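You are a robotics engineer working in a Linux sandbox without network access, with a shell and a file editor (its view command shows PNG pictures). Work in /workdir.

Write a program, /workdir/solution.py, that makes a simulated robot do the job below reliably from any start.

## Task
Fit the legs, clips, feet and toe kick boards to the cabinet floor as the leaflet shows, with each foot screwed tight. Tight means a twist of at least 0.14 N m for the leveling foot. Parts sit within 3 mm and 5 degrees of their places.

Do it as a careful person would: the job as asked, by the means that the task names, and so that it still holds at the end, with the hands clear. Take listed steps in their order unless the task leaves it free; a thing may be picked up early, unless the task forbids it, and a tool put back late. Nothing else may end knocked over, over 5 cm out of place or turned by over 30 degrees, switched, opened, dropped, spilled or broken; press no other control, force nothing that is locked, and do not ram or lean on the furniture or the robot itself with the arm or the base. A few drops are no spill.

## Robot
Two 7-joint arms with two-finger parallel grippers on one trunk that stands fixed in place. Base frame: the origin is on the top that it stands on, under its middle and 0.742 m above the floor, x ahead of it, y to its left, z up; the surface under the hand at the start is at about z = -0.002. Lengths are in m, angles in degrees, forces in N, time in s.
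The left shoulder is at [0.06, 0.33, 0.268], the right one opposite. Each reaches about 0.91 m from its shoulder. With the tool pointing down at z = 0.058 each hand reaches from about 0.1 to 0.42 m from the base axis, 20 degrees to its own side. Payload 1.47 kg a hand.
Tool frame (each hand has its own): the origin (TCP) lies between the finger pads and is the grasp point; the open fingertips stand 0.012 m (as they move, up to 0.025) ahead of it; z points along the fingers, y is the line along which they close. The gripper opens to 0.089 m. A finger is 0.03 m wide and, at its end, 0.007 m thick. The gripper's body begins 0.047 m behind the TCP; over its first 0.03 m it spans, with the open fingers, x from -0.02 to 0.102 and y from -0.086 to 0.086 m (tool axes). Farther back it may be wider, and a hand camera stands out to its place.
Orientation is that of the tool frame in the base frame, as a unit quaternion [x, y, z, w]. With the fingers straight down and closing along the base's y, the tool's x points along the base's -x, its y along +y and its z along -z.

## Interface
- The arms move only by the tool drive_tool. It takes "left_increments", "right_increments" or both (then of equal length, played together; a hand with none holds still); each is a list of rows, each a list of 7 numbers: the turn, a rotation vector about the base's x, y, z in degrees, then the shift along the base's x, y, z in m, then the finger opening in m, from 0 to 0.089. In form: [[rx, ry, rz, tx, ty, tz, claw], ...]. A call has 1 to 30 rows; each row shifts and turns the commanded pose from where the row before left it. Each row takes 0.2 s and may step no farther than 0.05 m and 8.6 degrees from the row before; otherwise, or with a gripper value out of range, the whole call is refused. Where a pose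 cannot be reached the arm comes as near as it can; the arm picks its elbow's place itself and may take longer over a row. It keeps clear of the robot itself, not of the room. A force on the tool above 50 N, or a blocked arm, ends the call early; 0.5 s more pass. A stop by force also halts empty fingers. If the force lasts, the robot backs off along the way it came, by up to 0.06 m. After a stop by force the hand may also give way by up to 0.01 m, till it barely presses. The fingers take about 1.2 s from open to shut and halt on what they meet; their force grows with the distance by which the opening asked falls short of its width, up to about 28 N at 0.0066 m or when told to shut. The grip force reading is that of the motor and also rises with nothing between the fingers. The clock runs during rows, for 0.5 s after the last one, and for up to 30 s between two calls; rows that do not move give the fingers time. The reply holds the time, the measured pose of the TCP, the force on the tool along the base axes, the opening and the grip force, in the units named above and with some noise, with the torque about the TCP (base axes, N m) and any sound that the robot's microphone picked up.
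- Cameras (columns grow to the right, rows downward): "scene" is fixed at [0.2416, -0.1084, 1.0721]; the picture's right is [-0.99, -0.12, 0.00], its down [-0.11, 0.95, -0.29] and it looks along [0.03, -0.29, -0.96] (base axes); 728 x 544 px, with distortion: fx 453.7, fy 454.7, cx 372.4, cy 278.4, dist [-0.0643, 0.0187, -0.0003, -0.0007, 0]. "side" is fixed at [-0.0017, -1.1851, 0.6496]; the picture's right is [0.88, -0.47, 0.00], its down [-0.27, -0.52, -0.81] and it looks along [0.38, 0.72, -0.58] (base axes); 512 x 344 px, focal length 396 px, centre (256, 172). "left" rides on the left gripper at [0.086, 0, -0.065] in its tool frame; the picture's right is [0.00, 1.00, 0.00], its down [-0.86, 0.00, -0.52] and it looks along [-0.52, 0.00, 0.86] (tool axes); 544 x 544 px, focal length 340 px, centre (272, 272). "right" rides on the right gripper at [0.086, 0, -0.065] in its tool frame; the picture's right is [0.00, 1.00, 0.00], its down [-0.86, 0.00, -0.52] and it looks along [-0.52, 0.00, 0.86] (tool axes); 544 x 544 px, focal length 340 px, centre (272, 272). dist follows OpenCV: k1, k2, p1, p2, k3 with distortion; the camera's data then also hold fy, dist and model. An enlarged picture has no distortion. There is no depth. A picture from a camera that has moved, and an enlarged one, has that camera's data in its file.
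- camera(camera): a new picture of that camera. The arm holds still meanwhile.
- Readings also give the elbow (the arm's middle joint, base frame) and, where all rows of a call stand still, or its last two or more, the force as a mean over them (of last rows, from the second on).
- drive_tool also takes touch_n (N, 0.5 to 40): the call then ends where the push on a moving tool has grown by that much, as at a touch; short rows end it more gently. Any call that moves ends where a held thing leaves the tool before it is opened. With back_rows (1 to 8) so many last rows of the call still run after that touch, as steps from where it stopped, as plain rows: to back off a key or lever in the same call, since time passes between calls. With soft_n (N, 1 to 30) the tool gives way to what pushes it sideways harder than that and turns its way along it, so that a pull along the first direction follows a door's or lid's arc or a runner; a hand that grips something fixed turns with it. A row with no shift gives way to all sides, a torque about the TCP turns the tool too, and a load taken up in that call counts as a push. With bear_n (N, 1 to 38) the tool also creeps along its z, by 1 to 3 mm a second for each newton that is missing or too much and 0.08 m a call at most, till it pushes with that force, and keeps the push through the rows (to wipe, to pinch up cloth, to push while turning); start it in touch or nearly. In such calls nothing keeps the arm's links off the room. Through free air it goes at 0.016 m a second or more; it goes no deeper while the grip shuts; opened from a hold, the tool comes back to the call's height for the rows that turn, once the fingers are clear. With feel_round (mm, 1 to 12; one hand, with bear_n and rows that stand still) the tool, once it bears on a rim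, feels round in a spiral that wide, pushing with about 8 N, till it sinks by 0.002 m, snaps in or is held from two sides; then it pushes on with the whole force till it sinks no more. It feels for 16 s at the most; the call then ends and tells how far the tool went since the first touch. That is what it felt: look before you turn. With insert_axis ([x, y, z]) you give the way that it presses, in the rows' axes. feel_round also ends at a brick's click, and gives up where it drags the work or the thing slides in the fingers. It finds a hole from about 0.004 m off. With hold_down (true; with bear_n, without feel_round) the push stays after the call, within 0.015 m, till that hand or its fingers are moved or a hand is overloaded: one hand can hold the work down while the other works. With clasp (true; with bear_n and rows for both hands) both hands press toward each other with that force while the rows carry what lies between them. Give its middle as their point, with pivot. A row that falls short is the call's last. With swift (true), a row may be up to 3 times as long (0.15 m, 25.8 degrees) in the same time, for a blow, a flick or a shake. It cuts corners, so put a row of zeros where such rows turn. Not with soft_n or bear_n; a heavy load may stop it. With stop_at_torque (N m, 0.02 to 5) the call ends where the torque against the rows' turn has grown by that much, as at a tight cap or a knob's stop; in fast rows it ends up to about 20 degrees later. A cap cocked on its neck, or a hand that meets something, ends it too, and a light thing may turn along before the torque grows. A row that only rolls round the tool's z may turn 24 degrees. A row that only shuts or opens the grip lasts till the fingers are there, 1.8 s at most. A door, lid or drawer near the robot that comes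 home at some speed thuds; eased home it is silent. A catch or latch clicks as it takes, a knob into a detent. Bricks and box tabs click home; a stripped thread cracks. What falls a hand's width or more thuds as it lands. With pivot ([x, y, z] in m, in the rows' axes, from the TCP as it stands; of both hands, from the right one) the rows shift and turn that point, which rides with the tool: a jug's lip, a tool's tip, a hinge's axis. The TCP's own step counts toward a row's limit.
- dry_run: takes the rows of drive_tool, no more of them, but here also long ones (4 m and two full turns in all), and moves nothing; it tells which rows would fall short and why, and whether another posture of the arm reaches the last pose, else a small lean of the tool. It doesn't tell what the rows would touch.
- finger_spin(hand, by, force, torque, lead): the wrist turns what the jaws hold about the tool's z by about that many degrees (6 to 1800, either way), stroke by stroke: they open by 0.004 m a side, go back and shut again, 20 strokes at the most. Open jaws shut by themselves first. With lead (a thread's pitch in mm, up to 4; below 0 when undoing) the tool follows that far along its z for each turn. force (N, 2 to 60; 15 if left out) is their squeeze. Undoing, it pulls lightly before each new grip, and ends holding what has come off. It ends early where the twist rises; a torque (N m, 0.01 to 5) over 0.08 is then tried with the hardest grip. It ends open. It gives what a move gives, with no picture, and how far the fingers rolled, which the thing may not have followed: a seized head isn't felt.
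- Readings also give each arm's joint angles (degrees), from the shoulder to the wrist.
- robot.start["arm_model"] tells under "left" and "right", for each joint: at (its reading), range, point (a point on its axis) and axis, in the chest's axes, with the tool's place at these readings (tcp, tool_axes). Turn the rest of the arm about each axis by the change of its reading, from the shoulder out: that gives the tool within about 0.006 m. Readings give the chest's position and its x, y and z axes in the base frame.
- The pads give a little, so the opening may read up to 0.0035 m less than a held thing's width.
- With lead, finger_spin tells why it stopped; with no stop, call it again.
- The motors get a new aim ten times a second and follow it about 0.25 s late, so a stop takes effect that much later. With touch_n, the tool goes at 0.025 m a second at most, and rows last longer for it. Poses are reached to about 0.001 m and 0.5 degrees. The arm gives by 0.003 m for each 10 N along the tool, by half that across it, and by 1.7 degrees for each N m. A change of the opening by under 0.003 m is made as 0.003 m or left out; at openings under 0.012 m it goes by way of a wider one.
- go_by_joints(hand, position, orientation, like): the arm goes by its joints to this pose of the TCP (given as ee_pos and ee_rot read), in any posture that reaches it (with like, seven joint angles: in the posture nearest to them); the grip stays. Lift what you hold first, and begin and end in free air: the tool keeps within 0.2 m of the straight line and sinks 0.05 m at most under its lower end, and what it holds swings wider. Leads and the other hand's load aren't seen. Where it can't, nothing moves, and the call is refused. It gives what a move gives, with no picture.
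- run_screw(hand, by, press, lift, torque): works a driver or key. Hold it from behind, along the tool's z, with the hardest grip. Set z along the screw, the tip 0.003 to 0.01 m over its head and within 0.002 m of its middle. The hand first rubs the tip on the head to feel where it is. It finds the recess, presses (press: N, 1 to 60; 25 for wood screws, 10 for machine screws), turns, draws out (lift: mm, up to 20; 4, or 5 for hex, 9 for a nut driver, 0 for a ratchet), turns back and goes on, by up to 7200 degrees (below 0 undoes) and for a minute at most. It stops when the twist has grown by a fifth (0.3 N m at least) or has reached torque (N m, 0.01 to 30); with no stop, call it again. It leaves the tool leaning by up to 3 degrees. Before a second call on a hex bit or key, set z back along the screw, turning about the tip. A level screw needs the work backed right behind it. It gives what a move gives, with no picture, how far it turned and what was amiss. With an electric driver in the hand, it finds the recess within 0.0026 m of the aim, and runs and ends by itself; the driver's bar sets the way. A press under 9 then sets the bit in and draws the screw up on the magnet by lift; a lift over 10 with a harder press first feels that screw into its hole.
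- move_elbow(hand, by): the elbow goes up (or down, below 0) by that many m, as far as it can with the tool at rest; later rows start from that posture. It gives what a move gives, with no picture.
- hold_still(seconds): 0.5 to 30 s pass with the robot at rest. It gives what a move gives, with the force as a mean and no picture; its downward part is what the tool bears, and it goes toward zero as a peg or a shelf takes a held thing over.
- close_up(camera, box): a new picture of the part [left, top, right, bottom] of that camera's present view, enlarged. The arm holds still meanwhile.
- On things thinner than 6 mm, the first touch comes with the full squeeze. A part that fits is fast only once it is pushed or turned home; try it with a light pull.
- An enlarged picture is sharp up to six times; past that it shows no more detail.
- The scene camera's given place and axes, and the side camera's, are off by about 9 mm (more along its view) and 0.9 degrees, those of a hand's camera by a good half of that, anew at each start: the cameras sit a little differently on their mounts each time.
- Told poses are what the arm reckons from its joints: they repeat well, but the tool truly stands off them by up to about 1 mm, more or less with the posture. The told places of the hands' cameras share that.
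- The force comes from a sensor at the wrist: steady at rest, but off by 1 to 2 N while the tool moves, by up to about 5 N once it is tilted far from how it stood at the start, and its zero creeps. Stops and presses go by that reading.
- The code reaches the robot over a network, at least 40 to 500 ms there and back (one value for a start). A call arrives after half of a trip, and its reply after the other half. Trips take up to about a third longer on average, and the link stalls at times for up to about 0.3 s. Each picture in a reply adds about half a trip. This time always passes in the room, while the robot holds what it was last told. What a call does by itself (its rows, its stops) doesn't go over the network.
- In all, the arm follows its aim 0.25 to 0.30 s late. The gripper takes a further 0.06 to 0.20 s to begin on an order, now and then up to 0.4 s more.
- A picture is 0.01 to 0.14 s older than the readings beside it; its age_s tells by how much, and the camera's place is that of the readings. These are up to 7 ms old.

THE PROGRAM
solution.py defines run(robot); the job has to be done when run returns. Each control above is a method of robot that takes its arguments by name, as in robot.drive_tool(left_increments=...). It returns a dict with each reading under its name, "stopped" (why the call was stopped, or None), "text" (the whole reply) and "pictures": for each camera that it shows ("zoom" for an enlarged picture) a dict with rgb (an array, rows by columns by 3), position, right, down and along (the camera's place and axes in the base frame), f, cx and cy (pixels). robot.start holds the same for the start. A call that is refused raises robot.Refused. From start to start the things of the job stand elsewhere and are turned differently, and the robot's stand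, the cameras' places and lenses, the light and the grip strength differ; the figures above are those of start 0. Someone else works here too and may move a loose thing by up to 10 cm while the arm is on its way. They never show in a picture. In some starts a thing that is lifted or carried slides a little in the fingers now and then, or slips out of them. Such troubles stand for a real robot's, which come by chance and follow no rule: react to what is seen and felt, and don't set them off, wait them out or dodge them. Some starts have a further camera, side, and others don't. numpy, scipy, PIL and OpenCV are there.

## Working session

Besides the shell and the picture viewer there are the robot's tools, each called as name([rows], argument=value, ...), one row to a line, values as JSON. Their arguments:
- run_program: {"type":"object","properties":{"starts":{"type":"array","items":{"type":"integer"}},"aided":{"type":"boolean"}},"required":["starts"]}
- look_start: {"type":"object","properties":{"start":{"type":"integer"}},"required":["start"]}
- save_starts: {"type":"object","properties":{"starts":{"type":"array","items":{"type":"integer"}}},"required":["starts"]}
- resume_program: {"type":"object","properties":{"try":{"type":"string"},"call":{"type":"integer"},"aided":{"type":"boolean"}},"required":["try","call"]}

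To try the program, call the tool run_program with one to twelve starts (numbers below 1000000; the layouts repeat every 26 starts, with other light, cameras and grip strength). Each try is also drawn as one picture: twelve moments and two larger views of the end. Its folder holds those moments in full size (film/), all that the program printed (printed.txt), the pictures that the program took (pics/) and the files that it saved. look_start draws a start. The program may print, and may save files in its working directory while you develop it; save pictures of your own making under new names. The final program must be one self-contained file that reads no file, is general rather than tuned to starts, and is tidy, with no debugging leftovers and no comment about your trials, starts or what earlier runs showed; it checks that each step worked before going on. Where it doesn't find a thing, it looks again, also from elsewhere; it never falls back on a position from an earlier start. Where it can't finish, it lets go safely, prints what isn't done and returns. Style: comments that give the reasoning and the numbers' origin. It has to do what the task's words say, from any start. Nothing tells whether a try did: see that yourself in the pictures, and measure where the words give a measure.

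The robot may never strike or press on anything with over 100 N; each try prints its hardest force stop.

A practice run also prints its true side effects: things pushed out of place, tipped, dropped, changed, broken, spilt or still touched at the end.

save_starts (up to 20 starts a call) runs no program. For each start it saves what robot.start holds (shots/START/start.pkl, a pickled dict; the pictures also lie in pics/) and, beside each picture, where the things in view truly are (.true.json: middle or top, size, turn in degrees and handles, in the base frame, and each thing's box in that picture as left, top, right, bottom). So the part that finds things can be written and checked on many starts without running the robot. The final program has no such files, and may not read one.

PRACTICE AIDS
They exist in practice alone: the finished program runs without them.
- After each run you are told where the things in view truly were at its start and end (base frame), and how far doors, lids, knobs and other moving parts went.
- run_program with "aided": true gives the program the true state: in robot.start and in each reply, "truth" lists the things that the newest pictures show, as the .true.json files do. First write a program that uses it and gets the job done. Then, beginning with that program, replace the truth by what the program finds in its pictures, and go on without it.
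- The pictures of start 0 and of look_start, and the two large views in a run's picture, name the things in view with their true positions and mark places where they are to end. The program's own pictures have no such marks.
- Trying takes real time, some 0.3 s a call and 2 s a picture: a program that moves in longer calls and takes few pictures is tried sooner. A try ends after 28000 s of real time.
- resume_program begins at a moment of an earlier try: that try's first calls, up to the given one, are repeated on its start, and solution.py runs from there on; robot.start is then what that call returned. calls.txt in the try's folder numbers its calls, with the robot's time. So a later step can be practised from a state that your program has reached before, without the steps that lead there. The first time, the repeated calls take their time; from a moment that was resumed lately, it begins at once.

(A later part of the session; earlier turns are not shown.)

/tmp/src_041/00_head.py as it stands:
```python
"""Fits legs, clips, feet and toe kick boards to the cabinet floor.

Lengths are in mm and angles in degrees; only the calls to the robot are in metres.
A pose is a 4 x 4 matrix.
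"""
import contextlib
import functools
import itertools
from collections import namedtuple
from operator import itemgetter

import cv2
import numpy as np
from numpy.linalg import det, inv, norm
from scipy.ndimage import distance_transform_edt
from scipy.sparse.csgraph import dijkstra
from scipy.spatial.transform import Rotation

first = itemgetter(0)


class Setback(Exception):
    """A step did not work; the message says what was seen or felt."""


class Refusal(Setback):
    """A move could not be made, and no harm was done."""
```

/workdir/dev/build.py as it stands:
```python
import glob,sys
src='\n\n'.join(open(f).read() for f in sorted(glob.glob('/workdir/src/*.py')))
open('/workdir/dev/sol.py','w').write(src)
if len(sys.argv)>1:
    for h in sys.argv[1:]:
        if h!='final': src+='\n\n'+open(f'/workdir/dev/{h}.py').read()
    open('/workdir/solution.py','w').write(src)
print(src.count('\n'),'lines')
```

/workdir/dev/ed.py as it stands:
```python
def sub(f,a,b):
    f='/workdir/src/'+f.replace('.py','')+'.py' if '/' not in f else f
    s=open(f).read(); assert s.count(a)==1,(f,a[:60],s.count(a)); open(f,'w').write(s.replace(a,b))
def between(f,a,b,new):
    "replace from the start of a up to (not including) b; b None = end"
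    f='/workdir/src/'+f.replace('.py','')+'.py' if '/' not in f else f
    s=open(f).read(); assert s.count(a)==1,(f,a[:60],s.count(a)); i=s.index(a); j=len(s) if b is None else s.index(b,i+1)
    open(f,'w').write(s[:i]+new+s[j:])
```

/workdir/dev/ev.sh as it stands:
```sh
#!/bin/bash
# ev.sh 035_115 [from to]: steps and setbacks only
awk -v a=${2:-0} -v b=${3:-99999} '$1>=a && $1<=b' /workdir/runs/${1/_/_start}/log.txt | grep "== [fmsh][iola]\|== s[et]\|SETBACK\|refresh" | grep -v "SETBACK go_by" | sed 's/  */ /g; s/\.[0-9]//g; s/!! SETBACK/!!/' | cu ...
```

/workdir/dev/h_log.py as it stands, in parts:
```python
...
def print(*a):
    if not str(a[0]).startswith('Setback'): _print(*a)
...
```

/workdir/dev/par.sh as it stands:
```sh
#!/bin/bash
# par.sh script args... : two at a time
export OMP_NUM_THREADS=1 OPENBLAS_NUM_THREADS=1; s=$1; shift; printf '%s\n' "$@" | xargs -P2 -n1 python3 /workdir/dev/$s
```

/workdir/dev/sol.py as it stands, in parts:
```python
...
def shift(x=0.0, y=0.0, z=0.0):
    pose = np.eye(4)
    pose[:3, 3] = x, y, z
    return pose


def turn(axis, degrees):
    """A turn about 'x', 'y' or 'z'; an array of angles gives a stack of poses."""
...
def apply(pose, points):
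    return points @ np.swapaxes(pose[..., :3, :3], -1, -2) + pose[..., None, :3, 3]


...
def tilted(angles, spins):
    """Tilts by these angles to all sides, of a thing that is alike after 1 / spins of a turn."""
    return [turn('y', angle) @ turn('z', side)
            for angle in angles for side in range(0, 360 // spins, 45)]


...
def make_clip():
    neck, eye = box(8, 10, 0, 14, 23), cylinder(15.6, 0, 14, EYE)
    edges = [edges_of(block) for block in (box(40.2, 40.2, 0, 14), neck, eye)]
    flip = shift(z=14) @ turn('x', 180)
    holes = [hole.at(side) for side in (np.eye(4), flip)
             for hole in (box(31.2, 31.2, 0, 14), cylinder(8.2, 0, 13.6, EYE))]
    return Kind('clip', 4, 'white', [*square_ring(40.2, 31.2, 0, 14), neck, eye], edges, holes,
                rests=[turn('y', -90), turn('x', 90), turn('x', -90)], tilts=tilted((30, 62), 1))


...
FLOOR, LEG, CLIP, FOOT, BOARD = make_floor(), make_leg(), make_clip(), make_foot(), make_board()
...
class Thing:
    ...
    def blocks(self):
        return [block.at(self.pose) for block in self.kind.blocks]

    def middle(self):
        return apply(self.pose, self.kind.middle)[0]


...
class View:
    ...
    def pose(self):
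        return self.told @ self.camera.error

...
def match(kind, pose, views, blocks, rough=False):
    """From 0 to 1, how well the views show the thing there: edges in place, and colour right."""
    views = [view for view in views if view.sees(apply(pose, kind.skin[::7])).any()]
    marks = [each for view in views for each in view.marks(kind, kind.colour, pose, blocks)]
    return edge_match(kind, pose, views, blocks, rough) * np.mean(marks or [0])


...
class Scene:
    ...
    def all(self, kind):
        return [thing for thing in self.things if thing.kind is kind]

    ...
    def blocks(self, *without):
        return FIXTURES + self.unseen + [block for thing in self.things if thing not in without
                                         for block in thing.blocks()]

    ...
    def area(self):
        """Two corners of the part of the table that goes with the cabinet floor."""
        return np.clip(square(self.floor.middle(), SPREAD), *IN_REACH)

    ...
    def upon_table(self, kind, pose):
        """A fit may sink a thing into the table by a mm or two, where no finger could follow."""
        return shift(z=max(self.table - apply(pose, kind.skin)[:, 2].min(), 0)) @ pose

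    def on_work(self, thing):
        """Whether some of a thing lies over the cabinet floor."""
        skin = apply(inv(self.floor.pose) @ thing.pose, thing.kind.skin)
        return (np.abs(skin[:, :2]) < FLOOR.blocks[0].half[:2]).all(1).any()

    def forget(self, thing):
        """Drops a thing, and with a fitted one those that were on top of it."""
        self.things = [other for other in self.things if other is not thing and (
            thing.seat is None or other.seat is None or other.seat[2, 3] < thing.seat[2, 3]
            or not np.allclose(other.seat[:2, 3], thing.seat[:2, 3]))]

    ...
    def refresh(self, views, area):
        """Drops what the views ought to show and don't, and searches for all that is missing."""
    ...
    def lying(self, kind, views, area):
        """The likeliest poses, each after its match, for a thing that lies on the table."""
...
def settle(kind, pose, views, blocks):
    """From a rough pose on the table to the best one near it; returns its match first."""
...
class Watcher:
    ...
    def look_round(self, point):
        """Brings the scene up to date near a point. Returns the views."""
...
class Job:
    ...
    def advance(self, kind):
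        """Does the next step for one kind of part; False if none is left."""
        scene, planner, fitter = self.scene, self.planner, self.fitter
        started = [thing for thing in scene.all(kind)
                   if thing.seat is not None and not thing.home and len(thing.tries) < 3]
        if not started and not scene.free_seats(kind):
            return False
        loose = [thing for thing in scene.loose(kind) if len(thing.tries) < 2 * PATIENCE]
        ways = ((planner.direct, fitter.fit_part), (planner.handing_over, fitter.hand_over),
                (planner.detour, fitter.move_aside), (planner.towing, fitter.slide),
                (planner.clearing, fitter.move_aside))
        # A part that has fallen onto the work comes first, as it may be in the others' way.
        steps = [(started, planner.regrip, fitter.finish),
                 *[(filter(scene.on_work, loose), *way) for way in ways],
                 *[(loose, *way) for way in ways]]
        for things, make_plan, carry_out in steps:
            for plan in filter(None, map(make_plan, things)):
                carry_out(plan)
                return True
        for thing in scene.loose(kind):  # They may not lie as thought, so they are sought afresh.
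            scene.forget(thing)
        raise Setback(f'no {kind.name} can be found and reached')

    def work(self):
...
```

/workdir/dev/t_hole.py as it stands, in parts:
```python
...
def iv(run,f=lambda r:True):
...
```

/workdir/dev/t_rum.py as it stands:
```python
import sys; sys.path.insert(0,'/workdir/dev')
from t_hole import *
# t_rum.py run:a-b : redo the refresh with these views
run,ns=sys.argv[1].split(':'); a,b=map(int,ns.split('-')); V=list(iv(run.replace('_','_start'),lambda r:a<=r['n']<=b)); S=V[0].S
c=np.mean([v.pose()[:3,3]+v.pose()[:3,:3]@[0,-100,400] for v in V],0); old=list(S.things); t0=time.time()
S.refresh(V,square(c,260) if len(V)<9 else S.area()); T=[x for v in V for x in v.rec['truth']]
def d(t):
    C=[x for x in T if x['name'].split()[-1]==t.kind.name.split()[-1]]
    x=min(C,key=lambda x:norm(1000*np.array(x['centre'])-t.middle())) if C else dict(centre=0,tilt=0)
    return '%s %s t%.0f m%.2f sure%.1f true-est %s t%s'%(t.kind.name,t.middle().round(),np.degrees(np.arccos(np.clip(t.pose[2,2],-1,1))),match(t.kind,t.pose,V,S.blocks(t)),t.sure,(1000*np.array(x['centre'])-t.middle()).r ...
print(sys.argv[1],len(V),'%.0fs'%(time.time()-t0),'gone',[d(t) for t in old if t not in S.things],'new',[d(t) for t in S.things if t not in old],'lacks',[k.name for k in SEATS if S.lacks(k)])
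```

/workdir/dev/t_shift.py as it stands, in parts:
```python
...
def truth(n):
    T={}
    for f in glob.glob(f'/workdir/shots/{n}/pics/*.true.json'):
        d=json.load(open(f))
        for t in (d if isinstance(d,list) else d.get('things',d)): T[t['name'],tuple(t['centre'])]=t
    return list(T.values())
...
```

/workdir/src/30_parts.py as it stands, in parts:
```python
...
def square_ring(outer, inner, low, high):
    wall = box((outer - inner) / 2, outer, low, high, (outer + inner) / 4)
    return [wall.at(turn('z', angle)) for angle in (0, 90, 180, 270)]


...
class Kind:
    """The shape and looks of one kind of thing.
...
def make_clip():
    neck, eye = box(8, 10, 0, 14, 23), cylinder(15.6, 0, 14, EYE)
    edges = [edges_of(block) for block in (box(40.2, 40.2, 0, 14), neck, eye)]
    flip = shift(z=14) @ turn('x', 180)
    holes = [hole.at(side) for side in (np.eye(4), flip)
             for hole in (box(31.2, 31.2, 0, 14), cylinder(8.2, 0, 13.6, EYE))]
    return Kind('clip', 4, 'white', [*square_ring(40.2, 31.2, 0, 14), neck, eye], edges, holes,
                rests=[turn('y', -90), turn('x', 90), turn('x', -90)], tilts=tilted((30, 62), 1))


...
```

```bash
cd /workdir && cat src/00_head.py && grep -n "class Setback" -A8 src/*.py | head -30; cat dev/t_tmp.py; ls runs | tail -22 | tr '\n' ' '
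```

```text
"""Fits legs, clips, feet and toe kick boards to the cabinet floor.

The hand cameras survey the table, and each thing is found by laying its known shape on the edges
in the pictures. The parts are fitted in the leaflet's order. Each is seen again before it is
gripped, measured in the fingers, felt into its place and looked at there. After a setback the
robot looks afresh and plans from what it then sees.

Lengths are in mm and angles in degrees; only the calls to the robot are in metres.
A pose is a 4 x 4 matrix.
"""
import contextlib
import functools
import itertools
from collections import namedtuple
from operator import itemgetter

import cv2
import numpy as np
from numpy.linalg import det, inv, norm
from scipy.ndimage import distance_transform_edt
from scipy.sparse.csgraph import dijkstra
from scipy.spatial.transform import Rotation

first = itemgetter(0)


class Setback(Exception):
    """A step did not work; the message says what was seen or felt."""


class Refusal(Setback):
    """A move could not be made, and no harm was done."""
src/00_head.py:27:class Setback(Exception):
src/00_head.py-28-    """A step did not work; the message says what was seen or felt."""
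src/00_head.py-29-
src/00_head.py-30-
src/00_head.py-31-class Refusal(Setback):
src/00_head.py-32-    """A move could not be made, and no harm was done."""
import sys; sys.path.insert(0,'/workdir/dev')
from t_stuck import *
from t_hole import iv
run,a,b=sys.argv[1].split(':'); a,b=int(a),int(b); run=run.replace('_','_start')
S,M,P=restore(run,a); V=list(iv(run,lambda r:a<=r['n']<=b)); old=list(S.things)
c=np.mean([v.pose()[:3,3]+v.pose()[:3,:3]@[0,-100,400] for v in V],0)
S.refresh(V,square(c,260) if len(V)<9 else S.area())
for t in S.things:
    if t not in old and t.kind in SEATS:
        print(run,t.kind.name,t.middle(),t.pose[2,:3],match(t.kind,t.pose,V,S.blocks(t)),S.on_work(t)); why(S,M,P,t)
        if t.kind is BOARD:
            for i,g in enumerate(GRIPS[BOARD]):
                if g.passes(BOARD,t.pose):
                    T=g.on(t.pose); bb=g.balls(); cc=apply(T[None],bb[:,:3]); o=min((o for o in S.things if o is not t),key=lambda o:clearance(cc,bb[:,3],o.blocks())[0])
                    print(i,'x%.0f'%g.tool[0,3],'blocks %.1f'%clearance(cc,bb[:,3],S.obstacles(t))[0],o.kind.name,'col %.1f'%clearance(cc,bb[:,3],COLUMNS)[0],[round(max(M.room(a,p,bb,S.obstacles(t)))) if len(p:=a.postures(T)) else -99 for a in M.arms])
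059_start382 059_start383 060_start384 060_start385 060_start386 060_start387 060_start388 060_start389 060_start390 060_start391 060_start392 060_start393 061_start394 061_start395 061_start396 061_start397 061_start398 061_start399 061_start400 061_start401 061_start402 061_start403 
```

```bash
cd /workdir && python3 dev/build.py && time python3 dev/t_rum.py 061_403:342-391
```

```text
2376 lines
061_403:342-391 15 33s gone [] new ['clip [ 404. -317.   17.] t90 m0.33 sure0.0 true-est [ 3. -9.  0.] t90'] lacks []
real	0m34.165s
user	0m34.664s
sys	0m0.529s
```

```bash
cd /workdir && cat > /tmp/e.py <<'EOF'
from ed import *
sub('30_parts',"""                rests=[turn('y', -90), turn('x', 90), turn('x', -90)], tilts=tilted((30, 62), 1))
""","""                rests=[turn('y', -90), turn('x', 90), turn('x', -90)], tilts=tilted((30, 62), 1),
                twins=[shift(x) @ turn('z', 180) for x in (0, 10, 20)])  # The eye at the other end.
""")
EOF
PYTHONPATH=dev python3 /tmp/e.py && python3 dev/build.py && time python3 dev/t_rum.py 061_403:342-391
```

```text
2377 lines
061_403:342-391 15 37s gone [] new ['clip [ 404. -317.   17.] t90 m0.33 sure0.0 true-est [ 3. -9.  0.] t90'] lacks []
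real	0m37.568s
user	0m38.117s
sys	0m0.447s
```

```bash
cd /workdir && diff -r src bak/src_060; cat > dev/t_tmp2.py <<'EOF'
import sys; sys.path.insert(0,'/workdir/dev')
from t_hole import *
V=list(iv('061_start403',lambda r:342<=r['n']<=391)); S=V[0].S; old=list(S.things)
S.refresh(V,S.area())
t=[t for t in S.things if t not in old][0]
print(t.pose.round(2), t.middle())
print([x for v in V for x in v.rec['truth'] if 'clip' in x['name'] and x['tilt']>45][:1])
B=S.blocks(t)
for x in (0,5,10,15,20):
    p=t.pose@shift(x)@turn('z',180)
    s,q=settle(CLIP,p,V,B); print(x,round(match(CLIP,p,V,B),2),round(s,2),apply(q,CLIP.middle).round(),q[2,:3].round(2), apply(p,CLIP.skin)[:,2].min()-S.table)
for a in (90,-90):
    p=t.pose@turn('z',a); p=S.upon_table(CLIP,p)
    s,q=settle(CLIP,p,V,B); print(a,round(match(CLIP,p,V,B),2),round(s,2),apply(q,CLIP.middle).round(),q[2,:3].round(2))
print([(round(s,2),apply(q,CLIP.middle).round()) for s,q in S.lying(CLIP,V,S.area())])
EOF
python3 dev/t_tmp2.py
```

```text
diff -r src/30_parts.py bak/src_060/30_parts.py
157,158c157
<                 rests=[turn('y', -90), turn('x', 90), turn('x', -90)], tilts=tilted((30, 62), 1),
<                 twins=[shift(x) @ turn('z', 180) for x in (0, 10, 20)])  # The eye at the other end.
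---
>                 rests=[turn('y', -90), turn('x', 90), turn('x', -90)], tilts=tilted((30, 62), 1))
[[  -0.41    0.     -0.91  414.56]
 [   0.91   -0.     -0.41 -323.27]
 [  -0.     -1.      0.     16.63]
 [   0.      0.      0.      1.  ]] [ 403.95 -316.68   16.63]
[{'name': 'toe kick clip', 'centre': [0.407, -0.326, 0.017], 'size': [0.04, 0.061, 0.014], 'yaw': 114.0, 'tilt': 90, 'foot_top_z': [-0.017, 0.052]}]
0 0.21 0.27 [[ 410. -328.   18.]] [-0.33  0.95 -0.01] 3.552713678800501e-15
5 0.22 0.26 [[ 410. -328.   17.]] [0. 1. 0.] -4.59660988383348e-07
10 0.25 0.26 [[ 409. -327.   17.]] [0. 1. 0.] -9.193219838721234e-07
15 0.28 0.31 [[ 406. -321.   22.]] [-0.26  0.96 -0.02] -1.378982975808185e-06
20 0.23 0.31 [[ 406. -321.   21.]] [-0.24  0.97 -0.02] -1.8386439677442468e-06
90 0.16 0.27 [[ 408. -324.   14.]] [-1.    0.07 -0.02]
-90 0.2 0.25 [[ 408. -325.   17.]] [ 1.   -0.07 -0.01]
[(np.float64(0.09), array([[323., 454.,   4.]])), (np.float64(0.09), array([[308., 469.,   4.]])), (np.float64(0.08), array([[ 105., -281.,   27.]])), (np.float64(0.35), array([[ 66., 390.,  27.]])), (np.float64(0.11), array([[ 52., 265.,  17.]])), (np.float64(0.28), array([[ 67., 388.,  17.]])), (np.float64(0.08), array([[  -2., -446.,   17.]])), (np.float64(0.1), array([[320., 446.,  17.]]))]
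```

```bash
cd /workdir && cp bak/src_060/30_parts.py src/30_parts.py && cat > /tmp/e.py <<'EOF'
from ed import *
sub('30_parts',"""    return Kind('clip', 4, 'white', [*square_ring(40.2, 31.2, 0, 14), neck, eye], edges, holes,
                rests=[turn('y', -90), turn('x', 90), turn('x', -90)], tilts=tilted((30, 62), 1))
""","""    # It can also stand on a side of its square, or on a corner and the eye.
    rests = [turn('y', -90), turn('x', 90), turn('x', -90), turn('x', 90) @ turn('z', -38.3)]
    return Kind('clip', 4, 'white', [*square_ring(40.2, 31.2, 0, 14), neck, eye], edges, holes,
                rests=rests, tilts=tilted((30, 62), 1))
""")
EOF
PYTHONPATH=dev python3 /tmp/e.py && python3 dev/build.py && time python3 dev/t_rum.py 061_403:342-391; cat dev/t_stuck.py; python3 dev/t_tmp.py 061_403:342:391
```

```text
2378 lines
061_403:342-391 15 28s gone [] new ['clip [ 407. -324.   18.] t90 m0.49 sure0.0 true-est [-0. -2. -1.] t90'] lacks []
import sys; sys.path.insert(0,'/workdir/dev')
from t_plan import *
def restore(run,n=None):
    S,M,P=setup(run); V=pickle.load(open(f'/workdir/runs/{run}/views.pkl','rb')); r=V[-1] if n is None else next(v for v in V if v['n']>=n)
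    S.things=[Thing(KK[a],p) for a,p,s in r['things']]; S.floor=S.things[0]
    for t,(a,p,s),h in zip(S.things,r['things'],r['home']):
        t.home=h
        if s: t.seat=min(SEATS[t.kind],key=lambda q:norm((S.floor.pose@q)[:2,3]-p[:2,3]))
    return S,M,P
def why(S,M,P,t):
    k=t.kind; R=[]
    for i,g in enumerate(GRIPS[k]):
        for sp in np.arange(0,360,360/k.spins):
            T=t.pose@turn('z',sp)@g.tool; b=g.balls(); c=apply(T[None],b[:,:3])
            if abs(T[2,1])>.14 or T[2,2]>-.5: continue
            a1=clearance(c,b[:,3],COLUMNS)[0]-SELF_ROOM; a2=clearance(c,b[:,3],S.obstacles(t))[0]-HAND_ROOM
            o=min((o for o in S.things if o is not t),key=lambda o:clearance(c,b[:,3],o.blocks())[0])
            rr=[max(M.room(a,p,b,S.obstacles(t))) if len(p:=a.postures(T)) else -99 for a in M.arms] if min(a1,a2)>-15 else [-99,-99]
            R.append((max(rr),i,sp,a1,a2,rr,o.kind.name))
    for r in sorted(R,reverse=True)[:6]: g=GRIPS[k][r[1]]; print('g%d spin %d col %.1f blocks %.1f'%r[1:5],r[6],np.round(r[5],1),'fits',g.fits,'w',g.width,g.tool[:3,3],g.tool[:3,2])
    print([(a.name,[i for i,q in enumerate(GRIPS[k]) if q is g]) for a,g in P.takes(t,t.pose,GRIPS[k])])
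    for f in P.direct,P.detour,P.towing,P.clearing:
        t0=time.time(); p=f(t); print(f.__name__,'%.0fs'%(time.time()-t0),p and (p.thing.kind.name,p.arm.name,p.goal[:3,3],p.goal[2,:3]))
if __name__=='__main__':
    S,M,P=restore(sys.argv[1],int(sys.argv[4]) if len(sys.argv)>4 else None); x,y=map(int,sys.argv[2:4])
    why(S,M,P,min(S.things[1:],key=lambda t:norm(t.middle()[:2]-[x,y])))
061_start403 clip [ 407.2  -323.84   18.35] [-0.62  0.78 -0.  ] 0.49421365938370776 True
g150 spin 0 col 48.0 blocks 9.2 leg [  9.2 -99. ] fits False w 14 [-15.84  23.88   7.  ] [ 0.64 -0.77  0.  ]
g146 spin 0 col 48.0 blocks 7.5 leg [  7.5 -99. ] fits False w 14 [-15.84  23.88   7.  ] [ 0.64 -0.77 -0.  ]
g144 spin 0 col 48.0 blocks 2.3 board [  2.3 -99. ] fits False w 14 [-8.43 28.16  7.  ] [ 0.34 -0.94 -0.  ]
g148 spin 0 col 48.0 blocks -5.1 board [ -5.1 -99. ] fits False w 14 [-8.43 28.16  7.  ] [ 0.34 -0.94  0.  ]
g149 spin 0 col 48.0 blocks -18.7 board [-99 -99] fits False w 14 [ 8.43 28.16  7.  ] [-0.34 -0.94  0.  ]
g147 spin 0 col 48.0 blocks -16.7 board [-99 -99] fits False w 14 [ 0.   29.64  7.  ] [-0. -1.  0.]
[('right', [144]), ('right', [146]), ('right', [150])]
direct 0s None
detour 6s ('clip', 'right', array([ 119.65, -103.22,   16.63]), array([0., 1., 0.]))
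towing 0s None
clearing 0s ('board', 'right', array([ 137.25, -110.22,   -3.47]), array([0., 0., 1.]))
real	0m29.234s
user	0m30.070s
sys	0m0.464s
```

```bash
cd /workdir && cat > /tmp/e.py <<'EOF'
from ed import *
sub('90_job',"""            scene.forget(thing)
        raise""","""            scene.forget(thing)
            self.watcher.look_round(thing.middle())
        raise""")
EOF
PYTHONPATH=dev python3 /tmp/e.py; grep -n "on_work" src/*.py; sed -n 1,25p dev/t_shift.py; bash dev/ev.sh 061_395 | tail -32
```

```text
src/45_scene.py:71:    def on_work(self, thing):
src/90_job.py:30:                 *[(filter(scene.on_work, loose), *way) for way in ways],
import sys,json,glob,os; import numpy as np
def truth(n):
    T={}
    for f in glob.glob(f'/workdir/shots/{n}/pics/*.true.json'):
        d=json.load(open(f))
        for t in (d if isinstance(d,list) else d.get('things',d)): T[t['name'],tuple(t['centre'])]=t
    return list(T.values())
if __name__=='__main__':
  for n in range(104,124):
    A=truth(n); B=truth(n%26) if os.path.exists(f'/workdir/shots/{n%26}') else []
    fa=[t for t in A if 'floor' in t['name']]; fb=[t for t in B if 'floor' in t['name']]
    s=''
    if fa and fb:
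        s='d %s dyaw %.0f'%(np.round(1000*(np.array(fa[0]['centre'])-fb[0]['centre'])),fa[0]['yaw']-fb[0]['yaw'])
        ba=sorted([t for t in A if 'holder' in t['name']],key=lambda t:t['centre'][1]); bb=sorted([t for t in B if 'holder' in t['name']],key=lambda t:t['centre'][1])
        if ba and bb: s+=' holder %s %.0f'%(np.round(1000*(np.array(ba[0]['centre'])-bb[0]['centre'])),ba[0]['yaw']-bb[0]['yaw'])
    print(n,n%26,len(A),[sum(k==t['name'].split()[-1] for t in A) for k in 'floor leg clip foot board holder stand leaflet'.split()],fa and fa[0]['centre'],s)
393 == set_in right [393 -264 79|95 t0]
399 == finish right foot[392 -264 89|95 t0] g0 [90 -52 86|0 t0]
461 == fit_part right foot[469 -658 -1|11 t0] g0 [90 52 86|0 t0]
475 == set_in right [289 -274 79|95 t0]
480 == finish right foot[289 -274 89|95 t0] g0 [90 52 86|0 t0]
526 == fit_part right board[342 -558 -1|11 t0] g0 [0 -101 18|0 t0]
536 !! FORCED DROP board [327 -520 145|28 t0]
538 !! a board slipped out of the fingers
551 refresh 4 views; gone board stand[342 -557 -6|11 t0] new board[256 -591 25|7 t73] board stand[342 -592 -6|172 t0]
551 == fit_part right board[194 -73 -6|0 t0] g0 [0 -101 18|0 t0]
565 == set_in right [451 -348 11|95 t0]
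572 == hand_over right board[256 -591 25|7 t73] g102 
592 !! the fingers shut to 0 mm on a board
593 == set_down right [195 -109 -0|-90 t90]
597 !! stopped (right hand): the force on the tool passed its limit at 64 N (the readings are from after the stop); the commanded pose is no
597 == set_down right [195 -109 -0|-90 t90]
598 !! a board slipped out of the fingers
611 refresh 4 views; gone board stand[333 -144 -6|1 t0] new board[241 -93 16|-90 t82] board stand[300 -101 -6|42 t0]
611 == hand_over right board[241 -93 16|-90 t82] g72 
641 == set_down left [175 -54 -6|45 t0]
647 == fit_part right board[175 -54 -6|45 t0] g0 [0 101 18|180 t0]
662 !! a cabinet floor is not where it was
662 == set_down right [97 -609 -6|90 t0]
682 refresh 4 views; gone new
682 == fit_part right board[97 -609 -6|90 t0] g0 [0 101 18|180 t0]
697 == set_in right [317 -295 11|-47 t0]
716 refresh 4 views; gone new
716 == fit_part right board[471 -150 10|133 t5] g4 [0 -101 18|0 t0]
730 == set_in right [468 -153 11|133 t0]
737 !! the last look showed that more was to be done
751 refresh 4 views; gone new
763 refresh 4 views; gone new
```

```bash
cd /workdir && cat > /tmp/g.py <<'EOF'
import sys; sys.path.insert(0,'/workdir/dev')
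from t_shift import *
def R(a): a=np.radians(a); return np.array([[np.cos(a),-np.sin(a)],[np.sin(a),np.cos(a)]])
out=[]
for n in range(104,204):
    A=truth(n); f=[t for t in A if 'floor' in t['name']]
    if not f: continue
    f=f[0]
    if n==104: print(f,[t for t in A if 'board' in t['name']][:1])
    best=(999,)
    for t in A:
        if t['name'].split()[-1] in ('leg','clip','foot','board'):
            g=np.array([[a,b] for a in np.linspace(-.5,.5,21) for b in np.linspace(-.5,.5,21)])*t['size'][:2]
            p=(g@R(t['yaw']).T+t['centre'][:2]-f['centre'][:2])@R(f['yaw'])
            d=(np.abs(p)-np.array(f['size'][:2])/2).max(1).min()*1000
            best=min(best,(round(d),t['name'].split()[-1],n))
    out.append(best)
print(sorted(out)[:30])
EOF
python3 /tmp/g.py
```

```text
{'name': 'cabinet floor', 'centre': [0.32, -0.337, 0.016], 'size': [0.26, 0.23, 0.039], 'yaw': -90.0, 'tilt': 0, 'foot_top_z': [-0.004, 0.035], 'box': [0, 0, 100, 159]} [{'name': 'toe kick board', 'centre': [0.328, -0.154, 0.046], 'size': [0.26, 0.027, 0.09], 'yaw': -176.0, 'tilt': 0, 'foot_top_z': [0.001, 0.091], 'box': [84, 0, 192, 226]}]
[(14, 'board', 108), (14, 'board', 134), (14, 'board', 160), (14, 'board', 164), (14, 'board', 186), (16, 'board', 112), (16, 'board', 128), (16, 'board', 138), (16, 'board', 154), (16, 'board', 180), (16, 'board', 190), (16, 'board', 193), (17, 'board', 115), (17, 'board', 141), (17, 'board', 167), (18, 'board', 106), (18, 'board', 110), (18, 'board', 132), (18, 'board', 136), (18, 'board', 158), (18, 'board', 162), (18, 'board', 184), (18, 'board', 188), (19, 'board', 105), (19, 'board', 131), (19, 'board', 157), (19, 'board', 183), (21, 'board', 111), (21, 'board', 137), (21, 'board', 163)]
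```

```bash
cd /workdir && cat > /tmp/e.py <<'EOF'
from ed import *
sub('45_scene','''        """Whether some of a thing lies over the cabinet floor."""
        skin = apply(inv(self.floor.pose) @ thing.pose, thing.kind.skin)
        return (np.abs(skin[:, :2]) < FLOOR.blocks[0].half[:2]).all(1).any()
''','''        """Whether a thing lies over the cabinet floor, or toppled within a finger's width of it."""
        skin = apply(inv(self.floor.pose) @ thing.pose, thing.kind.skin)
        half = FLOOR.blocks[0].half[:2] + 30 * (thing.pose[2, 2] < 0.9)
        return (np.abs(skin[:, :2]) < half).all(1).any()
''')
EOF
PYTHONPATH=dev python3 /tmp/e.py && python3 dev/build.py && bash dev/par.sh t_tmp.py 061_394:703:716 061_396:122:184
```

```text
2380 lines
061_start394 board [ 199.66 -481.4    25.89] [-0.01 -0.78  0.63] 0.38031659302892407 True
[]
direct 0s None
detour 0s None
towing 4s None
clearing 0s None
88 x0 blocks -17.7 foot col 60.0 [-20, -39]
89 x40 blocks -22.8 leg col 60.0 [-25, -40]
90 x-40 blocks -13.1 foot col 30.5 [-16, -51]
91 x70 blocks -15.6 foot col 60.0 [-18, -99]
92 x-70 blocks -10.5 foot col 0.6 [-99, -73]
93 x110 blocks -19.5 foot col 60.0 [-22, -99]
94 x-110 blocks 15.9 foot col -39.1 [-99, -92]
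95 x-0 blocks -9.1 clip col 9.2 [-12, -39]
96 x40 blocks -22.8 leg col 47.1 [-25, -40]
97 x-40 blocks 18.3 foot col -30.8 [-43, -61]
98 x70 blocks -20.0 foot col 60.0 [-23, -99]
99 x-70 blocks 33.9 cabinet floor col -55.8 [-99, -91]
100 x110 blocks -19.5 foot col 60.0 [-22, -99]
101 x-110 blocks 3.3 cabinet floor col -68.1 [-99, -103]
061_start396 leg [ 500.98 -249.93   21.14] [-0.89  0.46 -0.04] 0.42623035750514787 True
g69 spin 180 col 48.0 blocks -5.6 leaflet [-5.6 -5.6] fits False w 85 [  8.76 -10.44  42.5 ] [-0.64  0.77  0.  ]
g63 spin 180 col 48.0 blocks -10.4 leaflet [-10.4 -10.4] fits False w 85 [  4.66 -12.8   42.5 ] [-0.34  0.94 -0.  ]
g67 spin 180 col 48.0 blocks -14.4 cabinet floor [-14.4 -14.4] fits False w 85 [  4.66 -12.8   42.5 ] [-0.34  0.94  0.  ]
g65 spin 180 col 48.0 blocks -14.9 leaflet [-14.9 -14.9] fits False w 85 [  8.76 -10.44  42.5 ] [-0.64  0.77 -0.  ]
g70 spin 270 col 48.0 blocks -9.9 leaflet [-15.7 -15.7] fits False w 85 [ -8.76 -10.44  42.5 ] [ 0.64  0.77 -0.  ]
g68 spin 270 col 48.0 blocks -33.6 leaflet [-99 -99] fits False w 85 [ -4.66 -12.8   42.5 ] [0.34 0.94 0.  ]
[]
direct 0s None
detour 0s None
towing 0s None
clearing 0s None
```

```bash
cd /workdir && python3 dev/build.py final && awk 'length>100' solution.py | wc -l && python3 -m pyflakes solution.py 2>&1 | head; python3 -c "import solution" && cp -r src bak/src_062 && cp solution.py bak/final_062.py && diff solution.py bak/final_060.py; grep -nE "open\(|truth|pickle|imwrite|TODO|start [0-9]|try [0-9]" solution.py
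```

```text
2380 lines
0
python3.13: No module named pyflakes
468,469d467
<     # It can also stand on a side of its square, or on a corner and the eye.
<     rests = [turn('y', -90), turn('x', 90), turn('x', -90), turn('x', 90) @ turn('z', -38.3)]
471c469
<                 rests=rests, tilts=tilted((30, 62), 1))
---
>                 rests=[turn('y', -90), turn('x', 90), turn('x', -90)], tilts=tilted((30, 62), 1))
937c935
<         """Whether a thing lies over the cabinet floor, or toppled within a finger's width of it."""
---
>         """Whether some of a thing lies over the cabinet floor."""
939,940c937
<         half = FLOOR.blocks[0].half[:2] + 30 * (thing.pose[2, 2] < 0.9)
<         return (np.abs(skin[:, :2]) < half).all(1).any()
---
>         return (np.abs(skin[:, :2]) < FLOOR.blocks[0].half[:2]).all(1).any()
2312d2308
<             self.watcher.look_round(thing.middle())
```

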